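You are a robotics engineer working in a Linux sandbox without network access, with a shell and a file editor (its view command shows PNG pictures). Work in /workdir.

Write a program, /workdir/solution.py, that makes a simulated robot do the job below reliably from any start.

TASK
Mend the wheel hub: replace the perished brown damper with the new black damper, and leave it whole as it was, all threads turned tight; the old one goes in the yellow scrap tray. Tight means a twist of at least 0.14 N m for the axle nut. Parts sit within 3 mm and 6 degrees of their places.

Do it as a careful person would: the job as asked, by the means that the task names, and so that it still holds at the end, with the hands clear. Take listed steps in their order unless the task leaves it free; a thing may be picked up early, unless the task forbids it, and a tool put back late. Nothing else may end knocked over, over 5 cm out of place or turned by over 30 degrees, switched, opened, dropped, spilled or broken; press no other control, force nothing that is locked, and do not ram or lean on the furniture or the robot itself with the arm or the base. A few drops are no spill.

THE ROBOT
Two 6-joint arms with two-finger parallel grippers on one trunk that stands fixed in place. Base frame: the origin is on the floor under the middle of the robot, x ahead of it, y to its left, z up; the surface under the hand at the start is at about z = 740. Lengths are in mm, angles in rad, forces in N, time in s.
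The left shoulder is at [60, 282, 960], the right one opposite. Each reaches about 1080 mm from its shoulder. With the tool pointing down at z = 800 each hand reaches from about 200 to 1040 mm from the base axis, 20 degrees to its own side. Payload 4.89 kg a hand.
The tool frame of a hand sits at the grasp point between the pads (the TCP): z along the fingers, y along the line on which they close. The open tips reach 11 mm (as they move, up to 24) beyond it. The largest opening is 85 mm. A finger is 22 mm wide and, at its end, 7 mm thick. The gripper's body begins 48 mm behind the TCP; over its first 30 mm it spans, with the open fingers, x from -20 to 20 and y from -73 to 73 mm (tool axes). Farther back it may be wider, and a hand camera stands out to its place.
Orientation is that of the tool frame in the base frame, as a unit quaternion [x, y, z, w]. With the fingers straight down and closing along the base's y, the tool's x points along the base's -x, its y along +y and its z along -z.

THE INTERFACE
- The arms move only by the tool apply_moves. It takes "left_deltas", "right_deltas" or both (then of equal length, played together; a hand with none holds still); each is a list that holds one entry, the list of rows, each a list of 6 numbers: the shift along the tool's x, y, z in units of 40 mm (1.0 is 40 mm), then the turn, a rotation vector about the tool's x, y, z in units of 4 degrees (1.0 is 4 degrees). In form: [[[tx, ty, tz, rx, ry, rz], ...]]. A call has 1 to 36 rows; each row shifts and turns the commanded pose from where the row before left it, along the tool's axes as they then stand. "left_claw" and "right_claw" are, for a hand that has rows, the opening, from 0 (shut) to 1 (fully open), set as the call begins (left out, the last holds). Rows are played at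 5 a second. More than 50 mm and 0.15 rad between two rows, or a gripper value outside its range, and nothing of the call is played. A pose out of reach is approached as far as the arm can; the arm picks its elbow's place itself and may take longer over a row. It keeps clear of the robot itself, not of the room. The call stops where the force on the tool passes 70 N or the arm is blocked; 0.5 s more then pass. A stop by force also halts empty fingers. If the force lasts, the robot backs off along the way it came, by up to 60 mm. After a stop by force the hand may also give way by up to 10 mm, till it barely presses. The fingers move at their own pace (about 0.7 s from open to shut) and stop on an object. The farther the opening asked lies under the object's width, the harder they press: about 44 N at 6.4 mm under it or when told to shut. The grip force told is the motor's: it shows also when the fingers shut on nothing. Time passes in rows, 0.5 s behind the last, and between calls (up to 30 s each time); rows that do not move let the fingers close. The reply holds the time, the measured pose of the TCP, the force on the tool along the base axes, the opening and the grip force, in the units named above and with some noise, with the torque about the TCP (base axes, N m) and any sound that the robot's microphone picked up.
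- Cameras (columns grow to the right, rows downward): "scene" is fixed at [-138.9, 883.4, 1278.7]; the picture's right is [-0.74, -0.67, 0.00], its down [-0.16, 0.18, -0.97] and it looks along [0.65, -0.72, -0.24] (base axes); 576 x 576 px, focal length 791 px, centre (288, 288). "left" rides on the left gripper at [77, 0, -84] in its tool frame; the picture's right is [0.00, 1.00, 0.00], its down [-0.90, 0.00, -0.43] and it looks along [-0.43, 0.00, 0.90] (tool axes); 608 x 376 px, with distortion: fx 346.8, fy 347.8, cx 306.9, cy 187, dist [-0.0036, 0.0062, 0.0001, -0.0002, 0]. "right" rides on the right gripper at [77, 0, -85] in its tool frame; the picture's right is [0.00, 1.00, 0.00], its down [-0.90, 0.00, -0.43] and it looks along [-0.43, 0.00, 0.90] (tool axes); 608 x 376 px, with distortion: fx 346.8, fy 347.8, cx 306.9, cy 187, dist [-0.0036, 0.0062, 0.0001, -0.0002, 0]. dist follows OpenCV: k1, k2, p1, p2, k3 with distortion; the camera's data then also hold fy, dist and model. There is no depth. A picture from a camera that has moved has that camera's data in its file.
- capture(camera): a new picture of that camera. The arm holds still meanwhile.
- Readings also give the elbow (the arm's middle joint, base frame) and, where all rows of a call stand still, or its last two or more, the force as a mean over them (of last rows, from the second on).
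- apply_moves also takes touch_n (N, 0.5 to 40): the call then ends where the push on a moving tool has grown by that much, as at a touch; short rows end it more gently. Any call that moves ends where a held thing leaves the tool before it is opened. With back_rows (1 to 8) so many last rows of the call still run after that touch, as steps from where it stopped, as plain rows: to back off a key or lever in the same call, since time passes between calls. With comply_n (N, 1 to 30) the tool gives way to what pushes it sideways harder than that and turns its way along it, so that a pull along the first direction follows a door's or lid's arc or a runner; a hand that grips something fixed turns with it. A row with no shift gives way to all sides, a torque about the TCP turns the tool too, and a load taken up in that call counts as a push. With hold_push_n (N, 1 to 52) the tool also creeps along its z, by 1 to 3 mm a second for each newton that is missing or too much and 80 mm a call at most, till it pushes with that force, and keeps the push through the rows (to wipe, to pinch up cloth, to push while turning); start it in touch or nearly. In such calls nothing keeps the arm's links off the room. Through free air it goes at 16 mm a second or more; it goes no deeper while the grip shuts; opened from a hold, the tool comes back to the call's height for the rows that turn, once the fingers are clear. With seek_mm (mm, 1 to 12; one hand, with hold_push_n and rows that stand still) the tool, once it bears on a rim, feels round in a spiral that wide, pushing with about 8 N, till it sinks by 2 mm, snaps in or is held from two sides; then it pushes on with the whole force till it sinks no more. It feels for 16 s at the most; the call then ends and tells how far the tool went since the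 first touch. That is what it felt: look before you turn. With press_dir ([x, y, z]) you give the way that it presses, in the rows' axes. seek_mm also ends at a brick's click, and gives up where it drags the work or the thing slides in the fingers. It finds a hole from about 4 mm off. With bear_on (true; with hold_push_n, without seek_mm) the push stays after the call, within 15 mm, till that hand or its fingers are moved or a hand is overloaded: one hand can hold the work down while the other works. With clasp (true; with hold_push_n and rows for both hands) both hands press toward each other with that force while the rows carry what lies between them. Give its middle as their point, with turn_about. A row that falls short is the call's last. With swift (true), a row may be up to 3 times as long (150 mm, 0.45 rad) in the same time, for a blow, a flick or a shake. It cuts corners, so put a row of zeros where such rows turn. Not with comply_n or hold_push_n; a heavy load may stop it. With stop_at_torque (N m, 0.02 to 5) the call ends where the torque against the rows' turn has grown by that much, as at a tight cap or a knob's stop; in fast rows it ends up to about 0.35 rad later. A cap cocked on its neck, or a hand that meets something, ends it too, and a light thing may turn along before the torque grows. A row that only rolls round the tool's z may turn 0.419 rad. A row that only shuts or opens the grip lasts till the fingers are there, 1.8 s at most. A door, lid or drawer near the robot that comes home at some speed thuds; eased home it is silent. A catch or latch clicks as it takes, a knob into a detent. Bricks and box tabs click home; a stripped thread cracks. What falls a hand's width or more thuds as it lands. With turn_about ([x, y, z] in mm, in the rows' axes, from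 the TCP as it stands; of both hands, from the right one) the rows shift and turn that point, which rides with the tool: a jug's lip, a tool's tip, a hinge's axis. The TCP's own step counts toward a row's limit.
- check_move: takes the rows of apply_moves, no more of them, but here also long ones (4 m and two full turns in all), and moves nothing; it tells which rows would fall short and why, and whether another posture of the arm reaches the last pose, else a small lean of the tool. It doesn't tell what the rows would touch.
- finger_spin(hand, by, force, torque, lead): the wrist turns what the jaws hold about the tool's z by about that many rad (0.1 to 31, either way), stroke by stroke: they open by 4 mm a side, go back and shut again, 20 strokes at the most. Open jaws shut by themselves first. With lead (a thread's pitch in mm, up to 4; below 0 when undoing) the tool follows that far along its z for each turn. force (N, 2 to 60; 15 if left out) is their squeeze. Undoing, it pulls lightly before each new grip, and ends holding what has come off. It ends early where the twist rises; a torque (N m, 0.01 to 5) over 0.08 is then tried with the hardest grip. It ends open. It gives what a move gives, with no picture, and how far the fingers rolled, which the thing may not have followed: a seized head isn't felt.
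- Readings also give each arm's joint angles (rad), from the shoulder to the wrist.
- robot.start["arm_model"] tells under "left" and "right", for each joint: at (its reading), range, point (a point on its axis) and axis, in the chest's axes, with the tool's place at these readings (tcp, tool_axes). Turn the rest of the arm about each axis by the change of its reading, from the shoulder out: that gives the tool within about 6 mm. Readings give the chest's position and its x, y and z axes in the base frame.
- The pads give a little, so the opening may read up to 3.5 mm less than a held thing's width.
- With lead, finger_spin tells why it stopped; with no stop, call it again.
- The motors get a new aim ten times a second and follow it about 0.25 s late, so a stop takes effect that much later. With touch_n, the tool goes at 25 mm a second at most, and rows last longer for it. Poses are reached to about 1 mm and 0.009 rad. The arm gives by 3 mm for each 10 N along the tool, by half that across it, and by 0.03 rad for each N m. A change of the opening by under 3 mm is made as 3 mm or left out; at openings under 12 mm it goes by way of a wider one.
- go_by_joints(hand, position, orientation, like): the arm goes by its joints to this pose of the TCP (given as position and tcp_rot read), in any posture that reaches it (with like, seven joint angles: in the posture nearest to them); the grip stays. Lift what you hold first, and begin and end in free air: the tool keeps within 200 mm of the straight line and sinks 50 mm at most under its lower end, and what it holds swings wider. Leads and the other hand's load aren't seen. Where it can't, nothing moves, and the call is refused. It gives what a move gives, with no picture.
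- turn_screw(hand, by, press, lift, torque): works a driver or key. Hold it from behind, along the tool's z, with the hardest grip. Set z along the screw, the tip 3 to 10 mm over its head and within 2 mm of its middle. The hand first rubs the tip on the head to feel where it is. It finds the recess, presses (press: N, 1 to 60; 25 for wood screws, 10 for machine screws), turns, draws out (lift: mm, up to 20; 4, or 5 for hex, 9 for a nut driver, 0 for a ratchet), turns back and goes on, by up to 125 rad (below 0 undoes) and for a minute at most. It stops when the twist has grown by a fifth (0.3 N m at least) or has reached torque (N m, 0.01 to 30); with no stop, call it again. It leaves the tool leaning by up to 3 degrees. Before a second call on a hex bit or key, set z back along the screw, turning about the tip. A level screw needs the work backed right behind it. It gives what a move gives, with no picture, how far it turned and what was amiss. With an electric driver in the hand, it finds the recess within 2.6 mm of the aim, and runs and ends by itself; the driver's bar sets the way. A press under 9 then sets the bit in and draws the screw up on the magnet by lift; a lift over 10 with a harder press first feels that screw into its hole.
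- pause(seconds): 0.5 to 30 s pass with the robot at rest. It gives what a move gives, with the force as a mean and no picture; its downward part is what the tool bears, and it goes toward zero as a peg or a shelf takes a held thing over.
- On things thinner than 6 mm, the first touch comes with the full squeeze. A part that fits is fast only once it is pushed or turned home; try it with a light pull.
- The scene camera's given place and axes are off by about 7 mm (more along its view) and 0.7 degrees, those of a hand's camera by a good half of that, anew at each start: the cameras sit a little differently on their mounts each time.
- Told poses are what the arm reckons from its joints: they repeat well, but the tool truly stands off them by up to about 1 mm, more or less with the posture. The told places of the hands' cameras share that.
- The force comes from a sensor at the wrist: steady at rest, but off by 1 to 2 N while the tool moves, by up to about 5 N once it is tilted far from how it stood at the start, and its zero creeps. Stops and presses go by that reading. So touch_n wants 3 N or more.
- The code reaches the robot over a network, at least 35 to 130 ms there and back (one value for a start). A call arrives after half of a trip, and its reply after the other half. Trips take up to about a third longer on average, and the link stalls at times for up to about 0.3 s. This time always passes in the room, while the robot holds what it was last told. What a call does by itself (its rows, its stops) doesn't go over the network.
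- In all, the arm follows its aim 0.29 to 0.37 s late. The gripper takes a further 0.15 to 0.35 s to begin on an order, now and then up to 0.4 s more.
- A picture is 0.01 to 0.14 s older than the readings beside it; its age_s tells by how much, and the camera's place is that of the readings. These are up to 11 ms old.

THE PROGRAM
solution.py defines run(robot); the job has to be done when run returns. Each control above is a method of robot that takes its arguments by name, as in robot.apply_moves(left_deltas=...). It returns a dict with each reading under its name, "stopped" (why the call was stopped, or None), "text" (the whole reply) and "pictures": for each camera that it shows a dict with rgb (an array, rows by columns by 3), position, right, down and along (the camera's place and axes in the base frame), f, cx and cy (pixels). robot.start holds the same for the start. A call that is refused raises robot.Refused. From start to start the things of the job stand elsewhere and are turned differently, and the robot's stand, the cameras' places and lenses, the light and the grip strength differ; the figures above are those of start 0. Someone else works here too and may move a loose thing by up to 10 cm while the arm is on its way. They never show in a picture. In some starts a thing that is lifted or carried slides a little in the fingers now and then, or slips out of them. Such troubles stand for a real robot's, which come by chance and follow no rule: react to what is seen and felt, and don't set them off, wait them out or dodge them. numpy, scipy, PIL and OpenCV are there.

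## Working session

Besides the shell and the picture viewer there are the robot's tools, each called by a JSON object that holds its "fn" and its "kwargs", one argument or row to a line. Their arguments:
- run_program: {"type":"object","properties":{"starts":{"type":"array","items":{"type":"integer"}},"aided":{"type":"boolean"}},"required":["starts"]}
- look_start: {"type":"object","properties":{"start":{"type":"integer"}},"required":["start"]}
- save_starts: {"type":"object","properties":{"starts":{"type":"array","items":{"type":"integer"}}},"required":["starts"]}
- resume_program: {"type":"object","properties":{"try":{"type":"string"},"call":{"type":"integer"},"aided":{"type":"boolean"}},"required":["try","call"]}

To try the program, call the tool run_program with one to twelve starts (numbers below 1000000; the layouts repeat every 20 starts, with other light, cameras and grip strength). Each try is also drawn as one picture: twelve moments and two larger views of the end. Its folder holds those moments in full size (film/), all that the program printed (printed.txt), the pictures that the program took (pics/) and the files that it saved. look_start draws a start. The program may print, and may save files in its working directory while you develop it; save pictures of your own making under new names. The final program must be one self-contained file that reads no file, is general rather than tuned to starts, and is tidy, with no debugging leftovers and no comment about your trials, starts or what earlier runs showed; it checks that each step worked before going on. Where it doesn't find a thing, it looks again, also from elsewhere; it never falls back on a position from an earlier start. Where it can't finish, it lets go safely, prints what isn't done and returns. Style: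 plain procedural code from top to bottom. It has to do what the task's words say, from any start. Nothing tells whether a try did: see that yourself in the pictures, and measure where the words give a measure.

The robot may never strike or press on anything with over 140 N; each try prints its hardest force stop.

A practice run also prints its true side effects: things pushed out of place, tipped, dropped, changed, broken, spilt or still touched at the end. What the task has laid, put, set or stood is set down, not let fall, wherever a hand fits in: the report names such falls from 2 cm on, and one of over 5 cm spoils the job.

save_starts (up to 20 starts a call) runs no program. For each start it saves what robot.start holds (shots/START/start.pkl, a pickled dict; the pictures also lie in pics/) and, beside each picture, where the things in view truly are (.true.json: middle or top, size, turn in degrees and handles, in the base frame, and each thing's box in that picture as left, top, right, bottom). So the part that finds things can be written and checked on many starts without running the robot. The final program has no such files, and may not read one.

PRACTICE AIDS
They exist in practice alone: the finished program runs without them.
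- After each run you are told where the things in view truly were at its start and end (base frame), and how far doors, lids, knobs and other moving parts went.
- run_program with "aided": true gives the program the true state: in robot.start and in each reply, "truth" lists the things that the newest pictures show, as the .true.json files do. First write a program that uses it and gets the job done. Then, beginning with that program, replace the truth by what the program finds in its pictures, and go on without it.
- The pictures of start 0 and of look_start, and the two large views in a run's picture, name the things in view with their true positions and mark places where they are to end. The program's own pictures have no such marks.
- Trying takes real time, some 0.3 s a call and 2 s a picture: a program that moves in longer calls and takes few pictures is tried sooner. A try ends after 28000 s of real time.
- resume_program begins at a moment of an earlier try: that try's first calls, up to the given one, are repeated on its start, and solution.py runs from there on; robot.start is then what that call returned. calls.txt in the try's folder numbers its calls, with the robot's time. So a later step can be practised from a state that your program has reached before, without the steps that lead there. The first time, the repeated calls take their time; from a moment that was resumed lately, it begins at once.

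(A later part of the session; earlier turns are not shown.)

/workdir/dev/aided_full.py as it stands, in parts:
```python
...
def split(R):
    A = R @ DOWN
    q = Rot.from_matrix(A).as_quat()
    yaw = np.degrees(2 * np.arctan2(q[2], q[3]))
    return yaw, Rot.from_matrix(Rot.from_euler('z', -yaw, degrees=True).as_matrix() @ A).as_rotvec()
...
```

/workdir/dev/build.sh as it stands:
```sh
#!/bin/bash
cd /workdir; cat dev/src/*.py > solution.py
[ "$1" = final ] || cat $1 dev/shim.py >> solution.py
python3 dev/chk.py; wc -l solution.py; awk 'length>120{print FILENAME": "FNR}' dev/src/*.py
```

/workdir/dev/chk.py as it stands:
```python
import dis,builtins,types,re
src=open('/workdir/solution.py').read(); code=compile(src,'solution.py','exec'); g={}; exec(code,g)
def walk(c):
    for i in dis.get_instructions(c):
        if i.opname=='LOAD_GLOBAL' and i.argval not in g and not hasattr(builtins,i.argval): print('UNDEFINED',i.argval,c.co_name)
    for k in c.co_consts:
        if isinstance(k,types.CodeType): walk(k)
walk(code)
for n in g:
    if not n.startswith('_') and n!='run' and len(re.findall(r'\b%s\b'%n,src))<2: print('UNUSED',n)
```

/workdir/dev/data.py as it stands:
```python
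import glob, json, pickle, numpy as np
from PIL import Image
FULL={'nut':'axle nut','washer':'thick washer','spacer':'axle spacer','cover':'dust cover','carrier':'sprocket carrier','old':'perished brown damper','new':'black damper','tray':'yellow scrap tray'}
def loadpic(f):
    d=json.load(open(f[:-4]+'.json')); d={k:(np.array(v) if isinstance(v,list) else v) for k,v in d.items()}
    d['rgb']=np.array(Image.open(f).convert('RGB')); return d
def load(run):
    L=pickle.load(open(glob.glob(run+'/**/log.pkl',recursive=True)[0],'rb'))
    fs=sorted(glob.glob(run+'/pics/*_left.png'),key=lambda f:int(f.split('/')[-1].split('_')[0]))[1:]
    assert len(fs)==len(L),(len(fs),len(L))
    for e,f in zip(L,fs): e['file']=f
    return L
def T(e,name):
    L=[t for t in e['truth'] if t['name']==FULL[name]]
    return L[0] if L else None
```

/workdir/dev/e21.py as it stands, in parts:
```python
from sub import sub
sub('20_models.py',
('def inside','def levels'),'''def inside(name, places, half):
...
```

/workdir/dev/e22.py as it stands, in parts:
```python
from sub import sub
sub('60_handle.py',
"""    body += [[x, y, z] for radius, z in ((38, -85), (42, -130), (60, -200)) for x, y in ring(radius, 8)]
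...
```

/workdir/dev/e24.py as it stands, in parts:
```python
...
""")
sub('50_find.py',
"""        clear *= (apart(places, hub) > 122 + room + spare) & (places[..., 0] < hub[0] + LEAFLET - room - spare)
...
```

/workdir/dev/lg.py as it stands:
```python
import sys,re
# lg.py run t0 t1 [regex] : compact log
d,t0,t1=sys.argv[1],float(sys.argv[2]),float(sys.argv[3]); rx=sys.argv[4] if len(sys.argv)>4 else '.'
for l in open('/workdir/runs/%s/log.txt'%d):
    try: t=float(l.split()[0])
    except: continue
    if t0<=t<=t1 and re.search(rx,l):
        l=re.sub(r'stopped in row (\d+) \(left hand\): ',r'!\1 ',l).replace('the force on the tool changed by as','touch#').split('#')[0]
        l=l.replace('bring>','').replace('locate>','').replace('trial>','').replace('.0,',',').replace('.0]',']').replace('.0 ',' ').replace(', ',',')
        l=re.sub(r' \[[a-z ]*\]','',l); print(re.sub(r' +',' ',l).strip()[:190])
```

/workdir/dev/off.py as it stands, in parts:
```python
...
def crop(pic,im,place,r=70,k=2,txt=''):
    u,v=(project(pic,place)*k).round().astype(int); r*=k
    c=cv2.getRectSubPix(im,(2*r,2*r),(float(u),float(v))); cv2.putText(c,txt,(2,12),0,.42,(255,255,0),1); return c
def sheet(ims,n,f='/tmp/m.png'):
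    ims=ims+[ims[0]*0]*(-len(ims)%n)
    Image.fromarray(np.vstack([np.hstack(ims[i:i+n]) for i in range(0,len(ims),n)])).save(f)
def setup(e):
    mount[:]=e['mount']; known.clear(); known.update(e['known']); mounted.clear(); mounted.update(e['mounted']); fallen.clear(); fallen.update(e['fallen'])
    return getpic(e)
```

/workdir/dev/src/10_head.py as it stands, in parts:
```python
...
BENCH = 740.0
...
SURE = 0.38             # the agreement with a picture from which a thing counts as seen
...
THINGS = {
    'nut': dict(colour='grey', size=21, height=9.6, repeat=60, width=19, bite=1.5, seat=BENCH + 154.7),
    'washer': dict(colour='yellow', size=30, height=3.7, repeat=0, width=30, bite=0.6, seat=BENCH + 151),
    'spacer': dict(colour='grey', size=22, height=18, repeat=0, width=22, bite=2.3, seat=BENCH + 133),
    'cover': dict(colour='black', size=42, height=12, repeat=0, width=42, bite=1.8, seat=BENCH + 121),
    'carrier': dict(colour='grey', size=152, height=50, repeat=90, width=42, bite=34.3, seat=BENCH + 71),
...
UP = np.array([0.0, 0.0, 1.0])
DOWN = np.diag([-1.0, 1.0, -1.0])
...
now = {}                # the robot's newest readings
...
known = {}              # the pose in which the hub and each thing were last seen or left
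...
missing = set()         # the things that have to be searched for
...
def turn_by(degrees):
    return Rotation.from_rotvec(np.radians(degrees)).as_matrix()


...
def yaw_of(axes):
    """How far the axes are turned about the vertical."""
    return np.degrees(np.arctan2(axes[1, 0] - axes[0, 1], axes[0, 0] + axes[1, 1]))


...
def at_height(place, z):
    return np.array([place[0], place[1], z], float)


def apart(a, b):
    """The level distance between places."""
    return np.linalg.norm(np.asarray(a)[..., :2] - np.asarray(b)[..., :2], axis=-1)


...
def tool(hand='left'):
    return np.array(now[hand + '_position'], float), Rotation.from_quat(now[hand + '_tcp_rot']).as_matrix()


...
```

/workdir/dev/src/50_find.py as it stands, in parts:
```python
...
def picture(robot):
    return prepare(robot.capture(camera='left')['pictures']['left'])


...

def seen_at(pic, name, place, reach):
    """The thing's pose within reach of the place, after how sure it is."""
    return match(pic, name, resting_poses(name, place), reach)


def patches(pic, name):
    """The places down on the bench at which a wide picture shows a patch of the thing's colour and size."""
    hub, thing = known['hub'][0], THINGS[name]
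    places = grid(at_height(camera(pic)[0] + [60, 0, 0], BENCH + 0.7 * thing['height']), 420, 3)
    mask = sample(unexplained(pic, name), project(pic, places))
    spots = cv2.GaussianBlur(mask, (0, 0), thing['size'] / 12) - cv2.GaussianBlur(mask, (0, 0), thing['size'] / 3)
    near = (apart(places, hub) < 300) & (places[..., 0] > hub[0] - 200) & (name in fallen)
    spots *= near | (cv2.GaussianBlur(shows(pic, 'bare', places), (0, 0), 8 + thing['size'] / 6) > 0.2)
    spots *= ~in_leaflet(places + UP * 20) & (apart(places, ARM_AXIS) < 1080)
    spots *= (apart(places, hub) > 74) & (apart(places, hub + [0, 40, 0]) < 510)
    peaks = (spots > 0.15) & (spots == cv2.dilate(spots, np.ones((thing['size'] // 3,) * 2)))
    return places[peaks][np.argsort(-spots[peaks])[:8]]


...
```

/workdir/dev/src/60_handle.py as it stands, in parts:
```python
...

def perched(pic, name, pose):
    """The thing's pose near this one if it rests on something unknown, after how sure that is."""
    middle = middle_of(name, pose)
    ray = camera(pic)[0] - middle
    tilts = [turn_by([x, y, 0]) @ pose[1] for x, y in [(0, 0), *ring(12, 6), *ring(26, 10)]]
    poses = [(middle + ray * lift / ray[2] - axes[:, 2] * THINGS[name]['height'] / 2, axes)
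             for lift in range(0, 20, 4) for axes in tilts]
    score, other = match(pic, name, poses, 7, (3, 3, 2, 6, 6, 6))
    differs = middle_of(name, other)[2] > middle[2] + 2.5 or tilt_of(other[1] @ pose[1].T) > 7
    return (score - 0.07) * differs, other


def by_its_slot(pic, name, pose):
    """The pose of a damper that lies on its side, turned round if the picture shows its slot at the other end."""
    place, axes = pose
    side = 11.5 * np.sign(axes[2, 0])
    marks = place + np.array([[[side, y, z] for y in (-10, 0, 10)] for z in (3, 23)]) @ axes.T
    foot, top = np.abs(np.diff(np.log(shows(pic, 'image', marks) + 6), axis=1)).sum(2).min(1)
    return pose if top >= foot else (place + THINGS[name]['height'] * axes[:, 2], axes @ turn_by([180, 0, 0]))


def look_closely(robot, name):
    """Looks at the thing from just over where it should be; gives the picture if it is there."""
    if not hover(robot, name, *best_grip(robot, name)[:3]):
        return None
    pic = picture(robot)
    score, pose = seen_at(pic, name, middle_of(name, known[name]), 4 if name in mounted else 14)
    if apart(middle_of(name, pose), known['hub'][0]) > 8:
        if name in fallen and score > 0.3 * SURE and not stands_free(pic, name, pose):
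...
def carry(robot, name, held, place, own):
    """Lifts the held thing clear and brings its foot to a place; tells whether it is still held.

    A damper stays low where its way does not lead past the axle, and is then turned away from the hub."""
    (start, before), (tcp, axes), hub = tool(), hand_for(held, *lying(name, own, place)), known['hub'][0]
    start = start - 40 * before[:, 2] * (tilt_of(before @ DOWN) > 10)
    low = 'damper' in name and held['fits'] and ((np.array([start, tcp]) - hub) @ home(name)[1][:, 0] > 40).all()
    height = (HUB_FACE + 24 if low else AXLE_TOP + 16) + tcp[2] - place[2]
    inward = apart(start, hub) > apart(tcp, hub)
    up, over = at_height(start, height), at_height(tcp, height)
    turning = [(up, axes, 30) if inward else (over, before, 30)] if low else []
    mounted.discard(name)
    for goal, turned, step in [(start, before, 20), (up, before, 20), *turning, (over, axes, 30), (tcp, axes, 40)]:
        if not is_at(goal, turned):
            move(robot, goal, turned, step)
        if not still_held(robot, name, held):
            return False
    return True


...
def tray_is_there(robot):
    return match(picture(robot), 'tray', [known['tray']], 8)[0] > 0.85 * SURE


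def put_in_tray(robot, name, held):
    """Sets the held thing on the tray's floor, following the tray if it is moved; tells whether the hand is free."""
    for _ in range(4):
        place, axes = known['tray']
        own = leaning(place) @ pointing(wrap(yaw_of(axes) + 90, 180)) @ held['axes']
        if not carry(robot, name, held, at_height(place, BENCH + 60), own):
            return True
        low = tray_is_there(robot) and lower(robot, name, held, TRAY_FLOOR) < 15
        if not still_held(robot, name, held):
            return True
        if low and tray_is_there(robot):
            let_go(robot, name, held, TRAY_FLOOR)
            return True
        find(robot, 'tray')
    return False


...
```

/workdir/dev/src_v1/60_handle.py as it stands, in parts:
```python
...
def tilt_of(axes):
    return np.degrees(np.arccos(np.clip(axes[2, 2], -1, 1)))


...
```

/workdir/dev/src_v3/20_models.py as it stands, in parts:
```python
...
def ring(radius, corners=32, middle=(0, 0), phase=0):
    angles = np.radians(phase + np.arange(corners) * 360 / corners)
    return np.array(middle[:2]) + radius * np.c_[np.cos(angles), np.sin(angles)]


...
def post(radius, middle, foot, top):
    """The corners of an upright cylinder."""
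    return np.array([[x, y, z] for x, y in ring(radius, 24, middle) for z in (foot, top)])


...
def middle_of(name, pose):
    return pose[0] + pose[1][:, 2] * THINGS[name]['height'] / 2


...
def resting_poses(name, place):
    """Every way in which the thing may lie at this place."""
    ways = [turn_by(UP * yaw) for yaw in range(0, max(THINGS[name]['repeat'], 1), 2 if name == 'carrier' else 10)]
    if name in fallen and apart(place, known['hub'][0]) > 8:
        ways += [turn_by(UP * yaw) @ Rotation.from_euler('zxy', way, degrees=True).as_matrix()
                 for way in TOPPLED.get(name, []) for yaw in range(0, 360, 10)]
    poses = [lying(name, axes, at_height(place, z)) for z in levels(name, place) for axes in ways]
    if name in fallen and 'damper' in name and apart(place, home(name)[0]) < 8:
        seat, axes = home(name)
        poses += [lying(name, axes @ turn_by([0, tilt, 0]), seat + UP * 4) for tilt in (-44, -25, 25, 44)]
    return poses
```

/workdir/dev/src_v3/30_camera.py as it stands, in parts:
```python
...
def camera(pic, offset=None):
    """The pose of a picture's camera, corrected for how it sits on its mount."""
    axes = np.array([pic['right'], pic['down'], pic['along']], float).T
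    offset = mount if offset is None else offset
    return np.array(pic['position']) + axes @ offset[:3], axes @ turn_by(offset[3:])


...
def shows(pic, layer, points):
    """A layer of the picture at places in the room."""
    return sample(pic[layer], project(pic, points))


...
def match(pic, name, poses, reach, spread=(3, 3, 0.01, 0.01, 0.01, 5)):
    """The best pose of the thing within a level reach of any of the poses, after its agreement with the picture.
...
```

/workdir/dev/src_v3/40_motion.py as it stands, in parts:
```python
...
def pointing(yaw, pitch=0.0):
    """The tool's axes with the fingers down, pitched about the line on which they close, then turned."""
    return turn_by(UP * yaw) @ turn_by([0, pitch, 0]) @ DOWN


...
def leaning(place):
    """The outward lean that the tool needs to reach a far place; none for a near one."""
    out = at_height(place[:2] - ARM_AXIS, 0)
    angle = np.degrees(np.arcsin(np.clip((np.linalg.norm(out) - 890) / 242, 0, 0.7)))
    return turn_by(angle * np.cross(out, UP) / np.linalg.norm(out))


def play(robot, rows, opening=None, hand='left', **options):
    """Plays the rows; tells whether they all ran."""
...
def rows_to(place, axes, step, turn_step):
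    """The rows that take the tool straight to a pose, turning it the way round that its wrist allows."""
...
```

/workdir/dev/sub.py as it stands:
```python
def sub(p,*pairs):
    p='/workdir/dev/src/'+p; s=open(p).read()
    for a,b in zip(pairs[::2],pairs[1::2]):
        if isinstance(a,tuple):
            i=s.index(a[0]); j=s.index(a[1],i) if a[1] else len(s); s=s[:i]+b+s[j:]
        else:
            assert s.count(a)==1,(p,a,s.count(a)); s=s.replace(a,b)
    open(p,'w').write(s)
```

View /tmp/m.png

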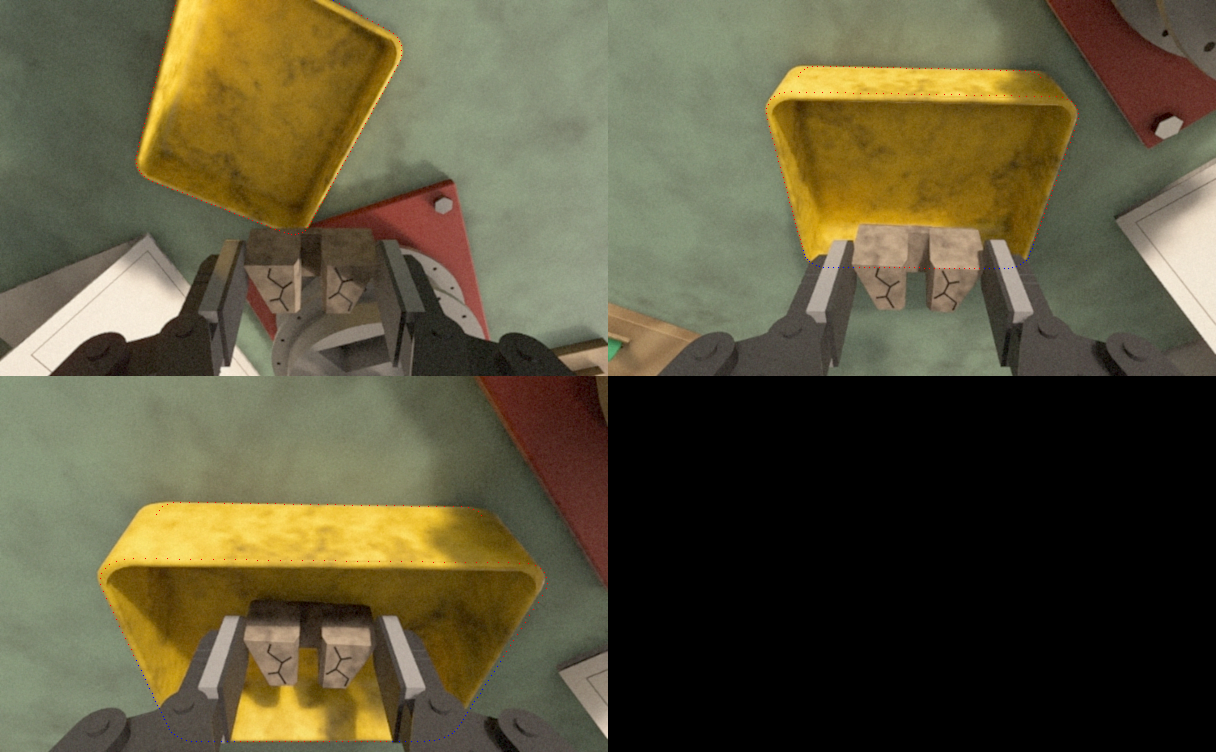

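```bash
cd /workdir/dev && cat > e25.py <<'E'
from sub import sub
sub('60_handle.py',
"""    turning = [(up, axes, 30) if inward else (over, before, 30)] if low else []
""",
"""    unturned = leaning(over) @ pointing(yaw_of(before @ DOWN))
    turning = [(up, axes, 30) if inward else (over, unturned, 30)] if low else []
""",
"""    return match(picture(robot), 'tray', [known['tray']], 8)[0] > 0.85 * SURE
""",
"""    place, axes = known['tray']
    poses = [(place, turn_by(UP * turn) @ axes) for turn in range(-6, 7, 2)]
    return match(picture(robot), 'tray', poses, 10)[0] > 0.85 * SURE
""")
sub('20_models.py',
"""    ways = [turn_by(UP * yaw) for yaw in range(0, max(THINGS[name]['repeat'], 1), 2 if name == 'carrier' else 10)]
""",
"""    step = 2 if THINGS[name]['size'] > 100 else 10
    ways = [turn_by(UP * yaw) for yaw in range(0, max(THINGS[name]['repeat'], 1), step)]
""")
E
python3 e25.py; cat > t_car.py <<'E'
exec(open('/workdir/dev/off.py').read())
from multiprocessing import Pool
SP=(3, 3, 2, 6, 6, 6)
def climb(pic,name,pose):
    out=[]
    score,other=perched(pic,name,pose); out.append(score)
    for _ in range(3):
        spun=[(other[0], other[1] @ turn_by(UP * yaw)) for yaw in range(0, 90, 2)]
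        score,other=match(pic,name,spun,4,SP); out.append(score)
    return out,other
def job(a):
    d,i=a; e=load(d)[i]; pic=setup(e); missing.clear(); missing.add('carrier'); t=T(e,'carrier'); c=np.array(t['centre'])
    if shows(pic,'seen',c+post(30,(0,0),0,0)).mean()<.9: return
    t0=time.time(); s,p=seen_at(pic,'carrier',c+[6,-7,0],14); o,q=climb(pic,'carrier',p)
    return '%s#%d %s t%d %s flat %.2f climb %s t%.0f err %s %.0fs'%(d[-12:],i,e['tag'].split('>')[-1][:5],t['tilt'],(c-known['hub'][0]).round(),s,np.round(o,2),tilt_of(q[1]),(middle_of('carrier',q)-c).round(),time.time()-t0)
if __name__=='__main__':
    J=[]
    for d in sorted(glob.glob('/workdir/runs/02[0-8]_*')):
        try: L=load(d)
        except Exception: continue
        I=[i for i,e in enumerate(L) if 'carrier' in e['fallen'] and T(e,'carrier') and 5<T(e,'carrier')['tilt']<60]
        J+=[(d,i) for i in I[:5]+[i for i in I[5:] if 'look' in L[i]['tag']][:2]]
    cv2.setNumThreads(1); print('\n'.join(filter(None,Pool(2).map(job,J))))
E
time python3 t_car.py
```

```text
/023_start65#21 overv t23 [-22. 141.  37.] flat 0.21 climb [0.62 0.69 0.69 0.69] t23 err [-1.  1.  0.] 3s
/023_start65#22 overv t23 [-22. 141.  37.] flat 0.33 climb [0.59 0.65 0.65 0.65] t23 err [-1.  2.  0.] 4s
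/023_start65#23 overv t23 [-22. 141.  37.] flat 0.31 climb [0.59 0.66 0.66 0.66] t23 err [-1.  1. -0.] 3s
/023_start65#24 look_ t23 [-22. 141.  37.] flat 0.14 climb [0.69 0.76 0.76 0.76] t23 err [-1.  1. -0.] 5s
/023_start65#25 overv t23 [-22. 141.  37.] flat 0.24 climb [0.36 0.61 0.61 0.61] t23 err [-2. -0.  1.] 3s
/023_start65#28 look_ t23 [-22. 141.  37.] flat 0.17 climb [0.51 0.75 0.75 0.75] t23 err [-1.  1.  0.] 4s
/023_start65#29 look_ t6 [-165. -284.   29.] flat 0.30 climb [0.   0.48 0.65 0.65] t6 err [-1.  0. -0.] 4s
028_start203#24 overv t22 [ 13. 140.  36.] flat 0.23 climb [0.17 0.24 0.24 0.24] t17 err [ 13.   2. -15.] 3s
028_start203#25 overv t22 [ 13. 140.  36.] flat 0.26 climb [0.44 0.53 0.53 0.53] t22 err [1. 2. 2.] 4s
028_start203#26 look_ t22 [ 13. 140.  36.] flat 0.15 climb [0.16 0.58 0.64 0.64] t22 err [1. 2. 1.] 7s
028_start203#27 overv t22 [ 13. 140.  36.] flat 0.22 climb [0.16 0.23 0.3  0.33] t11 err [ 2.  1. -7.] 3s
028_start203#28 overv t22 [ 13. 140.  36.] flat 0.19 climb [0.19 0.52 0.52 0.52] t22 err [2. 1. 1.] 6s
028_start203#50 look_ t22 [ 13. 140.  36.] flat 0.13 climb [0.15 0.25 0.26 0.26] t14 err [1. 5. 1.] 2s
028_start203#53 look_ t22 [ 13. 140.  36.] flat 0.15 climb [0.16 0.4  0.61 0.64] t22 err [1. 1. 1.] 1s
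real	0m29.798s
user	0m57.927s
sys	0m0.260s
```

```bash
cd /workdir/dev && cat > e26.py <<'E'
from sub import sub
sub('60_handle.py', ("def perched(", "def by_its_slot"), "")
sub('50_find.py',
("def seen_at(", "def patches("),
'''def perched(pic, name, pose):
    """The thing's pose near this one if it rests on something unknown, after how sure that is.

    The carrier's teeth and holes show only when tilt and turn are both right, so these are sought by turns."""
    thing, spread, other = THINGS[name], (3, 3, 2, 6, 6, 6), pose
    for scale, least in ((1, 0), (0.5, -8), (0.5, -8))[:3 if name == 'carrier' else 1]:
        middle = middle_of(name, other)
        ray = camera(pic)[0] - middle
        tilts = [turn_by([x, y, 0]) @ other[1] for x, y in [(0, 0), *ring(12 * scale, 6), *ring(26 * scale, 10)]]
        poses = [(middle + ray * lift / ray[2] - axes[:, 2] * thing['height'] / 2, axes)
                 for lift in range(least, least + 20, 4) for axes in tilts]
        score, other = match(pic, name, poses, 7, spread)
        if name == 'carrier':
            poses = [(other[0], other[1] @ turn_by(UP * yaw)) for yaw in range(0, thing['repeat'], 2)]
            score, other = match(pic, name, poses, 4, spread)
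    differs = middle_of(name, other)[2] > middle_of(name, pose)[2] + 2.5 or tilt_of(other[1] @ pose[1].T) > 7
    return (score - 0.07) * (differs or name == 'carrier'), other


def seen_at(pic, name, place, reach):
    """The thing's pose within reach of the place, after how sure it is."""
    score, pose = match(pic, name, resting_poses(name, place), reach)
    if name == 'carrier' and name in fallen and 0.25 * SURE < score < SURE and apart(place, known['hub'][0]) > 72:
        return max((score, pose), perched(pic, name, pose), key=lambda entry: entry[0])
    return score, pose


''')
sub('20_models.py',
"""    return poses
""",
"""    out = at_height(place - known['hub'][0], 0)
    if name in fallen and name == 'carrier' and 110 < np.linalg.norm(out) < 170:
        on_hub = turn_by(22.5 * np.cross(UP, out) / np.linalg.norm(out))
        poses += [(at_height(place - 25 * on_hub[:, 2], BENCH + 13.5), on_hub @ axes) for axes in ways]
    return poses
""")
E
python3 e26.py; sed -i "s/o,q=climb(pic,'carrier',p)/o,q=[],p/" t_car.py; python3 t_car.py; echo no-stereotype; sed 's/^SP=.*/_rp=resting_poses\ndef resting_poses(n,p): return _rp(n,p)[:45]/' t_car.py > t_car2.py; python3 t_car2.py | cut -c1-100
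```

```text
/023_start65#21 overv t23 [-22. 141.  37.] flat 0.62 climb [] t23 err [-1.  1.  0.] 7s
/023_start65#22 overv t23 [-22. 141.  37.] flat 0.39 climb [] t22 err [-2.  1. -0.] 2s
/023_start65#23 overv t23 [-22. 141.  37.] flat 0.38 climb [] t22 err [-2.  0. -0.] 3s
/023_start65#24 look_ t23 [-22. 141.  37.] flat 0.69 climb [] t23 err [-1.  1. -0.] 13s
/023_start65#25 overv t23 [-22. 141.  37.] flat 0.54 climb [] t23 err [-1. -0.  0.] 10s
/023_start65#28 look_ t23 [-22. 141.  37.] flat 0.68 climb [] t23 err [-1.  1.  0.] 12s
/023_start65#29 look_ t6 [-165. -284.   29.] flat 0.58 climb [] t6 err [-1.  0. -0.] 12s
028_start203#24 overv t22 [ 13. 140.  36.] flat 0.44 climb [] t22 err [1. 2. 2.] 8s
028_start203#25 overv t22 [ 13. 140.  36.] flat 0.41 climb [] t22 err [0. 1. 1.] 2s
028_start203#26 look_ t22 [ 13. 140.  36.] flat 0.57 climb [] t22 err [1. 2. 1.] 14s
028_start203#27 overv t22 [ 13. 140.  36.] flat 0.43 climb [] t22 err [0. 2. 2.] 10s
028_start203#28 overv t22 [ 13. 140.  36.] flat 0.45 climb [] t22 err [2. 1. 1.] 7s
028_start203#50 look_ t22 [ 13. 140.  36.] flat 0.57 climb [] t22 err [1. 1. 1.] 6s
028_start203#53 look_ t22 [ 13. 140.  36.] flat 0.57 climb [] t22 err [1. 1. 1.] 4s
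no-stereotype
/023_start65#21 overv t23 [-22. 141.  37.] flat 0.62 climb [] t23 err [-1.  1.  0.] 6s
/023_start65#22 overv t23 [-22. 141.  37.] flat 0.58 climb [] t23 err [-1.  2. -0.] 7s
/023_start65#23 overv t23 [-22. 141.  37.] flat 0.59 climb [] t23 err [-1.  1. -0.] 6s
/023_start65#24 look_ t23 [-22. 141.  37.] flat 0.69 climb [] t23 err [-1.  1. -0.] 9s
/023_start65#25 overv t23 [-22. 141.  37.] flat 0.54 climb [] t23 err [-1. -0.  0.] 6s
/023_start65#28 look_ t23 [-22. 141.  37.] flat 0.68 climb [] t23 err [-1.  1.  0.] 9s
/023_start65#29 look_ t6 [-165. -284.   29.] flat 0.58 climb [] t6 err [-1.  0. -0.] 8s
028_start203#24 overv t22 [ 13. 140.  36.] flat 0.23 climb [] t0 err [  8.   6. -11.] 7s
028_start203#25 overv t22 [ 13. 140.  36.] flat 0.46 climb [] t22 err [1. 2. 1.] 5s
028_start203#26 look_ t22 [ 13. 140.  36.] flat 0.57 climb [] t22 err [1. 2. 1.] 7s
028_start203#27 overv t22 [ 13. 140.  36.] flat 0.30 climb [] t19 err [2. 2. 2.] 4s
028_start203#28 overv t22 [ 13. 140.  36.] flat 0.45 climb [] t22 err [2. 1. 1.] 6s
028_start203#50 look_ t22 [ 13. 140.  36.] flat 0.57 climb [] t22 err [1. 1. 1.] 3s
028_start203#53 look_ t22 [ 13. 140.  36.] flat 0.57 climb [] t22 err [1. 1. 1.] 2s
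```

```bash
cd /workdir/dev && python3 - <<'E'
from sub import sub
sub('20_models.py','''    """Every way in which the thing may lie at this place."""
''','''    """Every way in which the thing may lie at this place.

    A fallen thing may be toppled; a damper may also lean in its pocket, and the carrier against the hub."""
''')
E
cat > x_slip3.py <<'E'
# ---- practice only: let the carrier go on its level way, once in each direction
_move=move; _RNG={}
def move(robot, place, axes, step=45, **options):
    f=sys._getframe(1)
    if f.f_code.co_name=='carry':
        rng=_RNG.setdefault('r',np.random.default_rng(int(np.asarray(robot.start['pictures']['left']['rgb']).sum())))
        n,held=f.f_locals['name'],f.f_locals['held']; key=(n,'pocket' in known)
        if n=='carrier' and key not in _RNG and apart(place,tool()[0])>150:
            _RNG[key]=1
            rows=rows_to(place,axes,step,8); k=rng.integers(2,7)
            if play(robot,rows[:k]):
                play(robot,rows[k:k+2]+[[0]*6]*2,held['width']+12)
                _EV.append('%.0f DROP %s %s'%(now['t'],n[:3],(tool()[0]-known['hub'][0]).round().astype(int).tolist()))
            return False
    return _move(robot,place,axes,step,**options)
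E
./build.sh dev/x_slip3.py
```

```text
1415 solution.py
```

{"fn": "run_program", "kwargs": {
  "starts": [203,209,212,213,214,215,216,217],
  "aided": true
}}

```text
start 203: the program ran to its end; ended at 495 s after 254 calls; force stops 0; side effects: none; picture: runs/029_start203/film.png
truly, at the start (base frame, mm): black damper middle [373.0, 115.0, 753.0], turned 30.0 degrees; sprocket carrier middle [537.0, 255.0, 836.0], turned -90.0 degrees; dust cover middle [537.0, 255.0, 867.0], turned -90.0 degrees; axle spacer middle [537.0, 255.0, 882.0], turned -90.0 degrees; thick washer middle [537.0, 255.0, 893.0], turned -90.0 degrees; axle nut middle [537.0, 255.0, 900.0], turned -90.0 degrees; hub scrap top [577.0, 5.0, 744.0], turned -90.0 degrees; yellow scrap tray middle [577.0, 5.0, 757.0], turned -90.0 degrees; ribbed board middle [397.0, 455.0, 748.0], turned -90.0 degrees; green roller middle [487.0, -250.0, 758.0], turned -90.0 degrees; green roller middle [422.0, -250.0, 758.0], turned -90.0 degrees; green roller middle [552.0, -250.0, 758.0], turned -90.0 degrees
truly, at the end (base frame, mm): black damper middle [373.0, 115.0, 753.0], turned 30.0 degrees; black damper middle [575.0, 255.0, 815.0], turned 0.0 degrees; black damper middle [537.0, 293.0, 815.0], turned 90.0 degrees; black damper middle [499.0, 255.0, 815.0], turned -180.0 degrees; sprocket carrier middle [560.0, 511.0, 765.0], turned 50.0 degrees; axle spacer middle [471.0, 542.0, 749.0], turned 11.0 degrees; thick washer middle [559.0, 415.0, 742.0], turned -90.0 degrees; axle nut middle [494.0, 425.0, 745.0], turned 148.0 degrees; perished brown damper middle [537.0, 217.0, 815.0], turned -90.0 degrees; hub scrap top [577.0, 5.0, 744.0], turned -90.0 degrees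; green roller middle [422.0, -250.0, 758.0], turned -90.0 degrees; green roller middle [487.0, -250.0, 758.0], turned -90.0 degrees; yellow scrap tray middle [577.0, 5.0, 757.0], turned -90.0 degrees; green roller middle [552.0, -250.0, 758.0], turned -90.0 degrees; roller board middle [487.0, -285.0, 746.0], turned -90.0 degrees; green roller middle [422.0, -320.0, 758.0], turned -90.0 degrees
Stopped: the carrier was not found. Not done: take off the carrier, find the old damper, put the old damper in the tray, fit the new damper, fit the carrier, fit the cover, fit the spacer, fit the washer, fit the nut, tighten the nut.
t 494.3 254 DROP car [-2, 115, 242]

start 209: the program ran to its end; ended at 484 s after 298 calls; force stops 0; side effects: none; picture: runs/029_start209/film.png
truly, at the start (base frame, mm): black damper middle [591.0, -185.0, 753.0], turned 173.0 degrees; sprocket carrier middle [787.0, 5.0, 836.0], turned -90.0 degrees; dust cover middle [787.0, 5.0, 867.0], turned -90.0 degrees; axle spacer middle [787.0, 5.0, 882.0], turned -90.0 degrees; thick washer middle [787.0, 5.0, 893.0], turned -90.0 degrees; axle nut middle [787.0, 5.0, 900.0], turned -90.0 degrees; hub scrap top [795.0, -181.0, 744.0], turned 44.0 degrees
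truly, at the end (base frame, mm): black damper middle [787.0, -33.0, 815.0], turned -90.0 degrees; black damper middle [825.0, 5.0, 815.0], turned 0.0 degrees; black damper middle [749.0, 5.0, 815.0], turned -180.0 degrees; dust cover middle [821.0, 255.0, 746.0], turned -77.0 degrees; axle spacer middle [750.0, 244.0, 750.0], turned -90.0 degrees; thick washer middle [809.0, 165.0, 742.0], turned -79.0 degrees; axle nut middle [740.0, 171.0, 745.0], turned 30.0 degrees; perished brown damper middle [795.0, -181.0, 757.0], turned 137.0 degrees; steel plate middle [706.0, 625.0, 758.0], turned -75.0 degrees; webbed pressure plate middle [858.0, 625.0, 760.0], turned -70.0 degrees; steel plate board middle [782.0, 695.0, 748.0], turned -90.0 degrees; ribbed board middle [647.0, 205.0, 748.0], turned -90.0 degrees; steel plate middle [706.0, 765.0, 758.0], turned -85.0 degrees; steel plate middle [858.0, 765.0, 758.0], turned -65.0 degrees
Stopped: the carrier was not found. Not done: fit the carrier, fit the cover, fit the spacer, fit the washer, fit the nut, tighten the nut.
t 484.4 248 DROP car [-7, 231, 243]; 350 DROP car [-2, 0, 244]

start 212: the program ran to its end; ended at 546 s after 330 calls; force stops 0; side effects: none; picture: runs/029_start212/film.png
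truly, at the start (base frame, mm): black damper middle [365.0, 121.0, 753.0], turned -37.0 degrees; sprocket carrier middle [537.0, 305.0, 836.0], turned -90.0 degrees; dust cover middle [537.0, 305.0, 867.0], turned -90.0 degrees; axle spacer middle [537.0, 305.0, 882.0], turned -90.0 degrees; thick washer middle [537.0, 305.0, 893.0], turned -90.0 degrees; axle nut middle [537.0, 305.0, 900.0], turned -90.0 degrees; hub scrap top [514.0, 95.0, 744.0], turned -87.0 degrees
truly, at the end (base frame, mm): black damper middle [537.0, 267.0, 815.0], turned -90.0 degrees; black damper middle [575.0, 305.0, 815.0], turned 0.0 degrees; black damper middle [537.0, 343.0, 815.0], turned 90.0 degrees; black damper middle [499.0, 305.0, 815.0], turned -180.0 degrees; sprocket carrier middle [527.0, 534.0, 765.0], turned 93.0 degrees; thick washer middle [559.0, 466.0, 742.0], turned -90.0 degrees; axle nut middle [491.0, 470.0, 745.0], turned 150.0 degrees; perished brown damper middle [512.0, 95.0, 757.0], turned -177.0 degrees; hub scrap top [514.0, 95.0, 744.0], turned -87.0 degrees; green roller middle [422.0, -200.0, 758.0], turned -90.0 degrees; yellow scrap tray middle [514.0, 95.0, 757.0], turned -87.0 degrees; green roller middle [487.0, -200.0, 758.0], turned -90.0 degrees; green roller middle [552.0, -200.0, 758.0], turned -90.0 degrees; green roller middle [422.0, -270.0, 758.0], turned -90.0 degrees; roller board middle [487.0, -235.0, 746.0], turned -90.0 degrees; green roller middle [487.0, -270.0, 758.0], turned -90.0 degrees
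Stopped: the carrier was not found. Not done: fit the carrier, fit the cover, fit the spacer, fit the washer, fit the nut, tighten the nut.
t 545.5 253 DROP car [-8, 228, 243]; 353 DROP car [-4, 82, 243]

start 213: the program ran to its end; ended at 795 s after 549 calls; force stops 0; side effects: none; picture: runs/029_start213/film.png
truly, at the start (base frame, mm): black damper middle [280.0, 213.0, 753.0], turned -27.0 degrees; sprocket carrier middle [437.0, 255.0, 836.0], turned -90.0 degrees; dust cover middle [437.0, 255.0, 867.0], turned -90.0 degrees; axle spacer middle [437.0, 255.0, 882.0], turned -90.0 degrees; thick washer middle [437.0, 255.0, 893.0], turned -90.0 degrees; axle nut middle [437.0, 255.0, 900.0], turned -90.0 degrees; hub scrap top [305.0, -16.0, 744.0], turned 63.0 degrees; yellow scrap tray middle [305.0, -16.0, 757.0], turned 63.0 degrees
truly, at the end (base frame, mm): sprocket carrier middle [438.0, 255.0, 836.0], turned 0.0 degrees; dust cover middle [437.0, 255.0, 867.0], turned -89.0 degrees; axle spacer middle [437.0, 255.0, 882.0], turned -90.0 degrees; thick washer middle [437.0, 254.0, 893.0], turned -146.0 degrees; axle nut middle [437.0, 255.0, 900.0], turned 159.0 degrees; perished brown damper middle [307.0, -18.0, 757.0], turned 153.0 degrees; hub scrap top [305.0, -16.0, 744.0], turned 63.0 degrees; leaflet middle [681.0, 398.0, 873.0], turned -89.0 degrees; ribbed board middle [297.0, 455.0, 748.0], turned -90.0 degrees; yellow scrap tray middle [305.0, -16.0, 757.0], turned 63.0 degrees; leaflet middle [686.0, -485.0, 873.0], turned -90.0 degrees
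The hub is mended and its nut is tight.
t 795.4 254 DROP car [-6, 202, 242]; 447 DROP car [-3, 115, 242]; twist 0.31

start 214: the program ran to its end; ended at 511 s after 298 calls; force stops 0; side effects: none; picture: runs/029_start214/film.png
truly, at the start (base frame, mm): black damper middle [596.0, -85.0, 753.0], turned -164.0 degrees; sprocket carrier middle [737.0, 55.0, 836.0], turned -90.0 degrees; dust cover middle [737.0, 55.0, 867.0], turned -90.0 degrees; axle spacer middle [737.0, 55.0, 882.0], turned -90.0 degrees; thick washer middle [737.0, 55.0, 893.0], turned -90.0 degrees; axle nut middle [737.0, 55.0, 900.0], turned -90.0 degrees; hub scrap top [777.0, -195.0, 744.0], turned -90.0 degrees; ribbed board middle [597.0, 255.0, 748.0], turned -90.0 degrees; green roller middle [622.0, -450.0, 758.0], turned -90.0 degrees; green roller middle [687.0, -450.0, 758.0], turned -90.0 degrees; green roller middle [752.0, -450.0, 758.0], turned -90.0 degrees; green roller middle [622.0, -520.0, 758.0], turned -90.0 degrees
truly, at the end (base frame, mm): black damper middle [737.0, 18.0, 815.0], turned -90.0 degrees; black damper middle [775.0, 55.0, 815.0], turned 0.0 degrees; black damper middle [699.0, 55.0, 815.0], turned -180.0 degrees; sprocket carrier middle [735.0, 77.0, 890.0], turned -84.0 degrees; dust cover middle [772.0, 286.0, 746.0], turned -89.0 degrees; axle spacer middle [691.0, 277.0, 749.0], turned -89.0 degrees; thick washer middle [758.0, 214.0, 742.0], turned -85.0 degrees; axle nut middle [674.0, 220.0, 745.0], turned -91.0 degrees; perished brown damper middle [775.0, -199.0, 757.0], turned 174.0 degrees; hub scrap top [777.0, -195.0, 744.0], turned -90.0 degrees; steel plate middle [656.0, 675.0, 758.0], turned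 -75.0 degrees; webbed pressure plate middle [808.0, 675.0, 760.0], turned -70.0 degrees; steel plate board middle [732.0, 745.0, 748.0], turned -90.0 degrees; ribbed board middle [597.0, 255.0, 748.0], turned -90.0 degrees; leaflet middle [939.0, 216.0, 873.0], turned -90.0 degrees; steel plate middle [656.0, 816.0, 758.0], turned -85.0 degrees
Stopped: the carrier was not found. Not done: fit the carrier, fit the cover, fit the spacer, fit the washer, fit the nut, tighten the nut.
t 510.4 241 DROP car [-2, 115, 244]; 346 DROP car [1, -1, 243]

start 215: the program ran to its end; ended at 768 s after 501 calls; force stops 0; side effects: none; picture: runs/029_start215/film.png
truly, at the start (base frame, mm): black damper middle [460.0, 45.0, 753.0], turned 94.0 degrees; sprocket carrier middle [587.0, 205.0, 836.0], turned -90.0 degrees; dust cover middle [587.0, 205.0, 867.0], turned -90.0 degrees; axle spacer middle [587.0, 205.0, 882.0], turned -90.0 degrees; thick washer middle [587.0, 205.0, 893.0], turned -90.0 degrees; axle nut middle [587.0, 205.0, 900.0], turned -90.0 degrees; hub scrap top [627.0, -45.0, 744.0], turned -90.0 degrees; ribbed board middle [447.0, 405.0, 748.0], turned -90.0 degrees; leaflet middle [808.0, 322.0, 873.0], turned -91.0 degrees
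truly, at the end (base frame, mm): sprocket carrier middle [587.0, 205.0, 836.0], turned -90.0 degrees; dust cover middle [587.0, 205.0, 867.0], turned -90.0 degrees; axle spacer middle [587.0, 205.0, 882.0], turned -91.0 degrees; thick washer middle [588.0, 205.0, 893.0], turned -74.0 degrees; axle nut middle [587.0, 205.0, 900.0], turned 178.0 degrees; perished brown damper middle [624.0, -45.0, 757.0], turned 180.0 degrees; hub scrap top [627.0, -45.0, 744.0], turned -90.0 degrees; leaflet middle [809.0, 322.0, 873.0], turned -91.0 degrees; ribbed board middle [447.0, 405.0, 748.0], turned -90.0 degrees; yellow scrap tray middle [627.0, -45.0, 757.0], turned -90.0 degrees; green roller middle [472.0, -370.0, 758.0], turned -90.0 degrees
The hub is mended and its nut is tight.
t 767.9 250 DROP car [-7, 200, 242]; 394 DROP car [-7, 143, 243]; 594 SLIP nut [-17.  68. 210.] T[557.0, 318.0] z740.0 y150 t0; twist 0.28

start 216: the program ran to its end; ended at 818 s after 562 calls; force stops 0; side effects: none; picture: runs/029_start216/film.png
truly, at the start (base frame, mm): black damper middle [554.0, 46.0, 753.0], turned -37.0 degrees; sprocket carrier middle [737.0, 55.0, 836.0], turned -90.0 degrees; dust cover middle [737.0, 55.0, 867.0], turned -90.0 degrees; axle spacer middle [737.0, 55.0, 882.0], turned -90.0 degrees; thick washer middle [737.0, 55.0, 893.0], turned -90.0 degrees; axle nut middle [737.0, 55.0, 900.0], turned -90.0 degrees; hub scrap top [777.0, -195.0, 744.0], turned -90.0 degrees; ribbed board middle [597.0, 255.0, 748.0], turned -90.0 degrees; yellow scrap tray middle [777.0, -195.0, 757.0], turned -90.0 degrees
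truly, at the end (base frame, mm): sprocket carrier middle [737.0, 55.0, 836.0], turned -90.0 degrees; dust cover middle [737.0, 55.0, 867.0], turned -90.0 degrees; axle spacer middle [737.0, 55.0, 882.0], turned -90.0 degrees; thick washer middle [737.0, 54.0, 893.0], turned -72.0 degrees; axle nut middle [737.0, 55.0, 900.0], turned 150.0 degrees; perished brown damper middle [788.0, -205.0, 757.0], turned 173.0 degrees; hub scrap top [794.0, -210.0, 744.0], turned -89.0 degrees; leaflet middle [963.0, 202.0, 873.0], turned -85.0 degrees; ribbed board middle [594.0, 258.0, 748.0], turned -91.0 degrees; yellow scrap tray middle [794.0, -210.0, 757.0], turned -89.0 degrees
The hub is mended and its nut is tight.
t 818.1 166 SLIP washer [ 23. 159.  28.] T[760.0, 213.0] z740.0 y-83 t0; 246 DROP car [-5, 143, 242]; 408 DROP car [-71, -149, 242]; twist 0.26

start 217: the program ran to its end; ended at 725 s after 465 calls; force stops 0; side effects: none; picture: runs/029_start217/film.png
truly, at the start (base frame, mm): black damper middle [495.0, 110.0, 753.0], turned -117.0 degrees; sprocket carrier middle [487.0, 305.0, 836.0], turned -90.0 degrees; dust cover middle [487.0, 305.0, 867.0], turned -90.0 degrees; axle spacer middle [487.0, 305.0, 882.0], turned -90.0 degrees; thick washer middle [487.0, 305.0, 893.0], turned -90.0 degrees; axle nut middle [487.0, 305.0, 900.0], turned -90.0 degrees; hub scrap top [324.0, 211.0, 744.0], turned 9.0 degrees; ribbed board middle [347.0, 505.0, 748.0], turned -90.0 degrees; leaflet middle [694.0, 435.0, 873.0], turned -90.0 degrees
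truly, at the end (base frame, mm): sprocket carrier middle [487.0, 305.0, 836.0], turned 0.0 degrees; dust cover middle [487.0, 305.0, 867.0], turned -92.0 degrees; axle spacer middle [487.0, 305.0, 882.0], turned -90.0 degrees; thick washer middle [486.0, 305.0, 893.0], turned -90.0 degrees; axle nut middle [487.0, 305.0, 900.0], turned 133.0 degrees; perished brown damper middle [307.0, 205.0, 757.0], turned 95.0 degrees; leaflet middle [694.0, 435.0, 873.0], turned -90.0 degrees; yellow scrap tray middle [301.0, 205.0, 757.0], turned 4.0 degrees; ribbed board middle [347.0, 505.0, 748.0], turned -90.0 degrees; white slide middle [352.0, -585.0, 757.0], turned 0.0 degrees; ramp plate middle [499.0, -635.0, 764.0], turned -65.0 degrees; white slide middle [352.0, -635.0, 757.0], turned 0.0 degrees
The hub is mended and its nut is tight.
t 725.1 248 DROP car [-5, 171, 244]; 412 DROP car [-10, -28, 242]; twist 0.32
```

```bash
cd /workdir/dev; python3 - <<'E'
exec(open('/workdir/dev/off.py').read())
ims=[]
for d in ('203','212','214','209'):
    L=load('/workdir/runs/029_start'+d); best=None
    for i,e in list(enumerate(L))[-25:]:
        t=T(e,'carrier')
        if t:
            k=apart(e['p']-[30,0,0],t['centre'])
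            if best is None or k<best[0]: best=(k,i,e,t)
    if best:
        k,i,e,t=best; pic=setup(e); print(d,i,t['centre'],t['tilt']); ims.append(crop(pic,cv2.resize(pic['rgb'],None,fx=2,fy=2),np.array(t['centre']),100,2,d))
sheet(ims,len(ims))
E
python3 lg.py 029_start209 270 320 'tray' | cut -c1-130
```

```text
203 52 [560.0, 511.0, 765.0] 180
212 63 [527.0, 534.0, 765.0] 180
214 57 [735.0, 77.0, 890.0] 65
209 47 [785.0, 27.0, 890.0] 66
284.7 put_in_tray>carry>move>move p[785.7 -41. 881.1] y90 w49.6 g29 F[0.7,-0.4,-0.4] Mz0.01 T[786,-33] z841 y-90 t0
286.4 put_in_tray>carry>move>move p[ 782.9 -170.5 881.9] y90 w49.6 g29 F[-0.5,-0.3,0.1] Mz0.02 T[787,-165] z838 y-90 t10
291.2 put_in_tray>carry>move>move p[ 783. -169.8 881.9] y-46 w49.6 g28 F[-0.3,-0.4,0.4] Mz0.02 T[794,-180] z842 y134 t14
292.4 put_in_tray>carry>move>move p[ 781.8 -170.6 840.2] y-46 w49.6 g28 F[0,0,0.5] Mz0.01 T[793,-181] z800 y134 t14
292.4 PIC 29 put_in_tray>tray_is_there old damper
292.4 match tray 0.53 [ 793.7 -179.8 740. ] y43.7 t0 T[795,-181] z740 y44 t0 (0.1s)
297.5 put_in_tray>lower>shift p[ 782.2 -170.8 783.7] y-46 w49.6 g28 F[-0.1,-0.4,1.9] Mz0.03 T[793,-181] z744 y134 t14 !21 touch
297.5 PIC 30 put_in_tray>tray_is_there old damper
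297.5 match tray 0.61 [ 794. -180.2 740. ] y43.6 t0 T[795,-181] z740 y44 t0 (0.1s)
299.1 put_in_tray>let_go>grip p[ 782. -170.8 783.5] y-46 w62 g0 F[0.1,-0.4,0.9] Mz0.02 T[795,-181] z744 y137 t0
300.2 put_in_tray>let_go>shift p[ 781.8 -170.4 823.8] y-46 w62 g0 F[0,-0.3,0.2] Mz0.00 T[795,-181] z744 y137 t0
```

View /tmp/m.png

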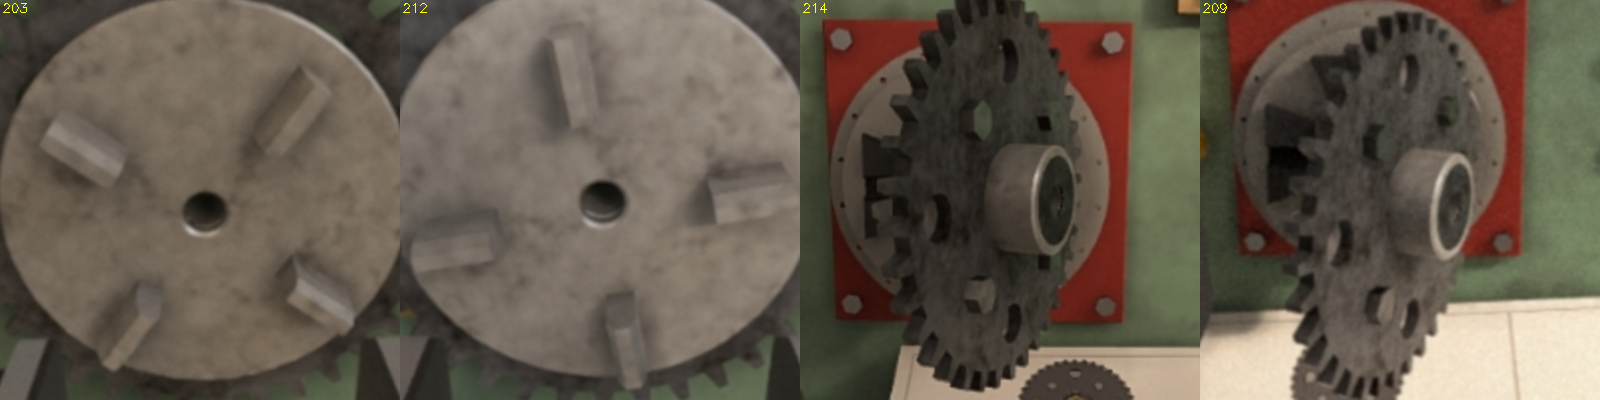

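```bash
cd /workdir && rm -rf dev/src_v4 && cp -r dev/src dev/src_v4 && dev/build.sh final && grep -n -i "truth\|pickle\|open(\|start [0-9]\|debug\|import " solution.py; tail -3 solution.py
```

```text
1338 solution.py
4:import cv2
5:import numpy as np
6:from scipy.spatial.transform import Rotation
    except (RuntimeError, ValueError, cv2.error, robot.Refused) as trouble:
        print(f'Stopped: {trouble}. Not done: {", ".join(step[0] for step in steps)}.')
    stand_clear(robot)
```

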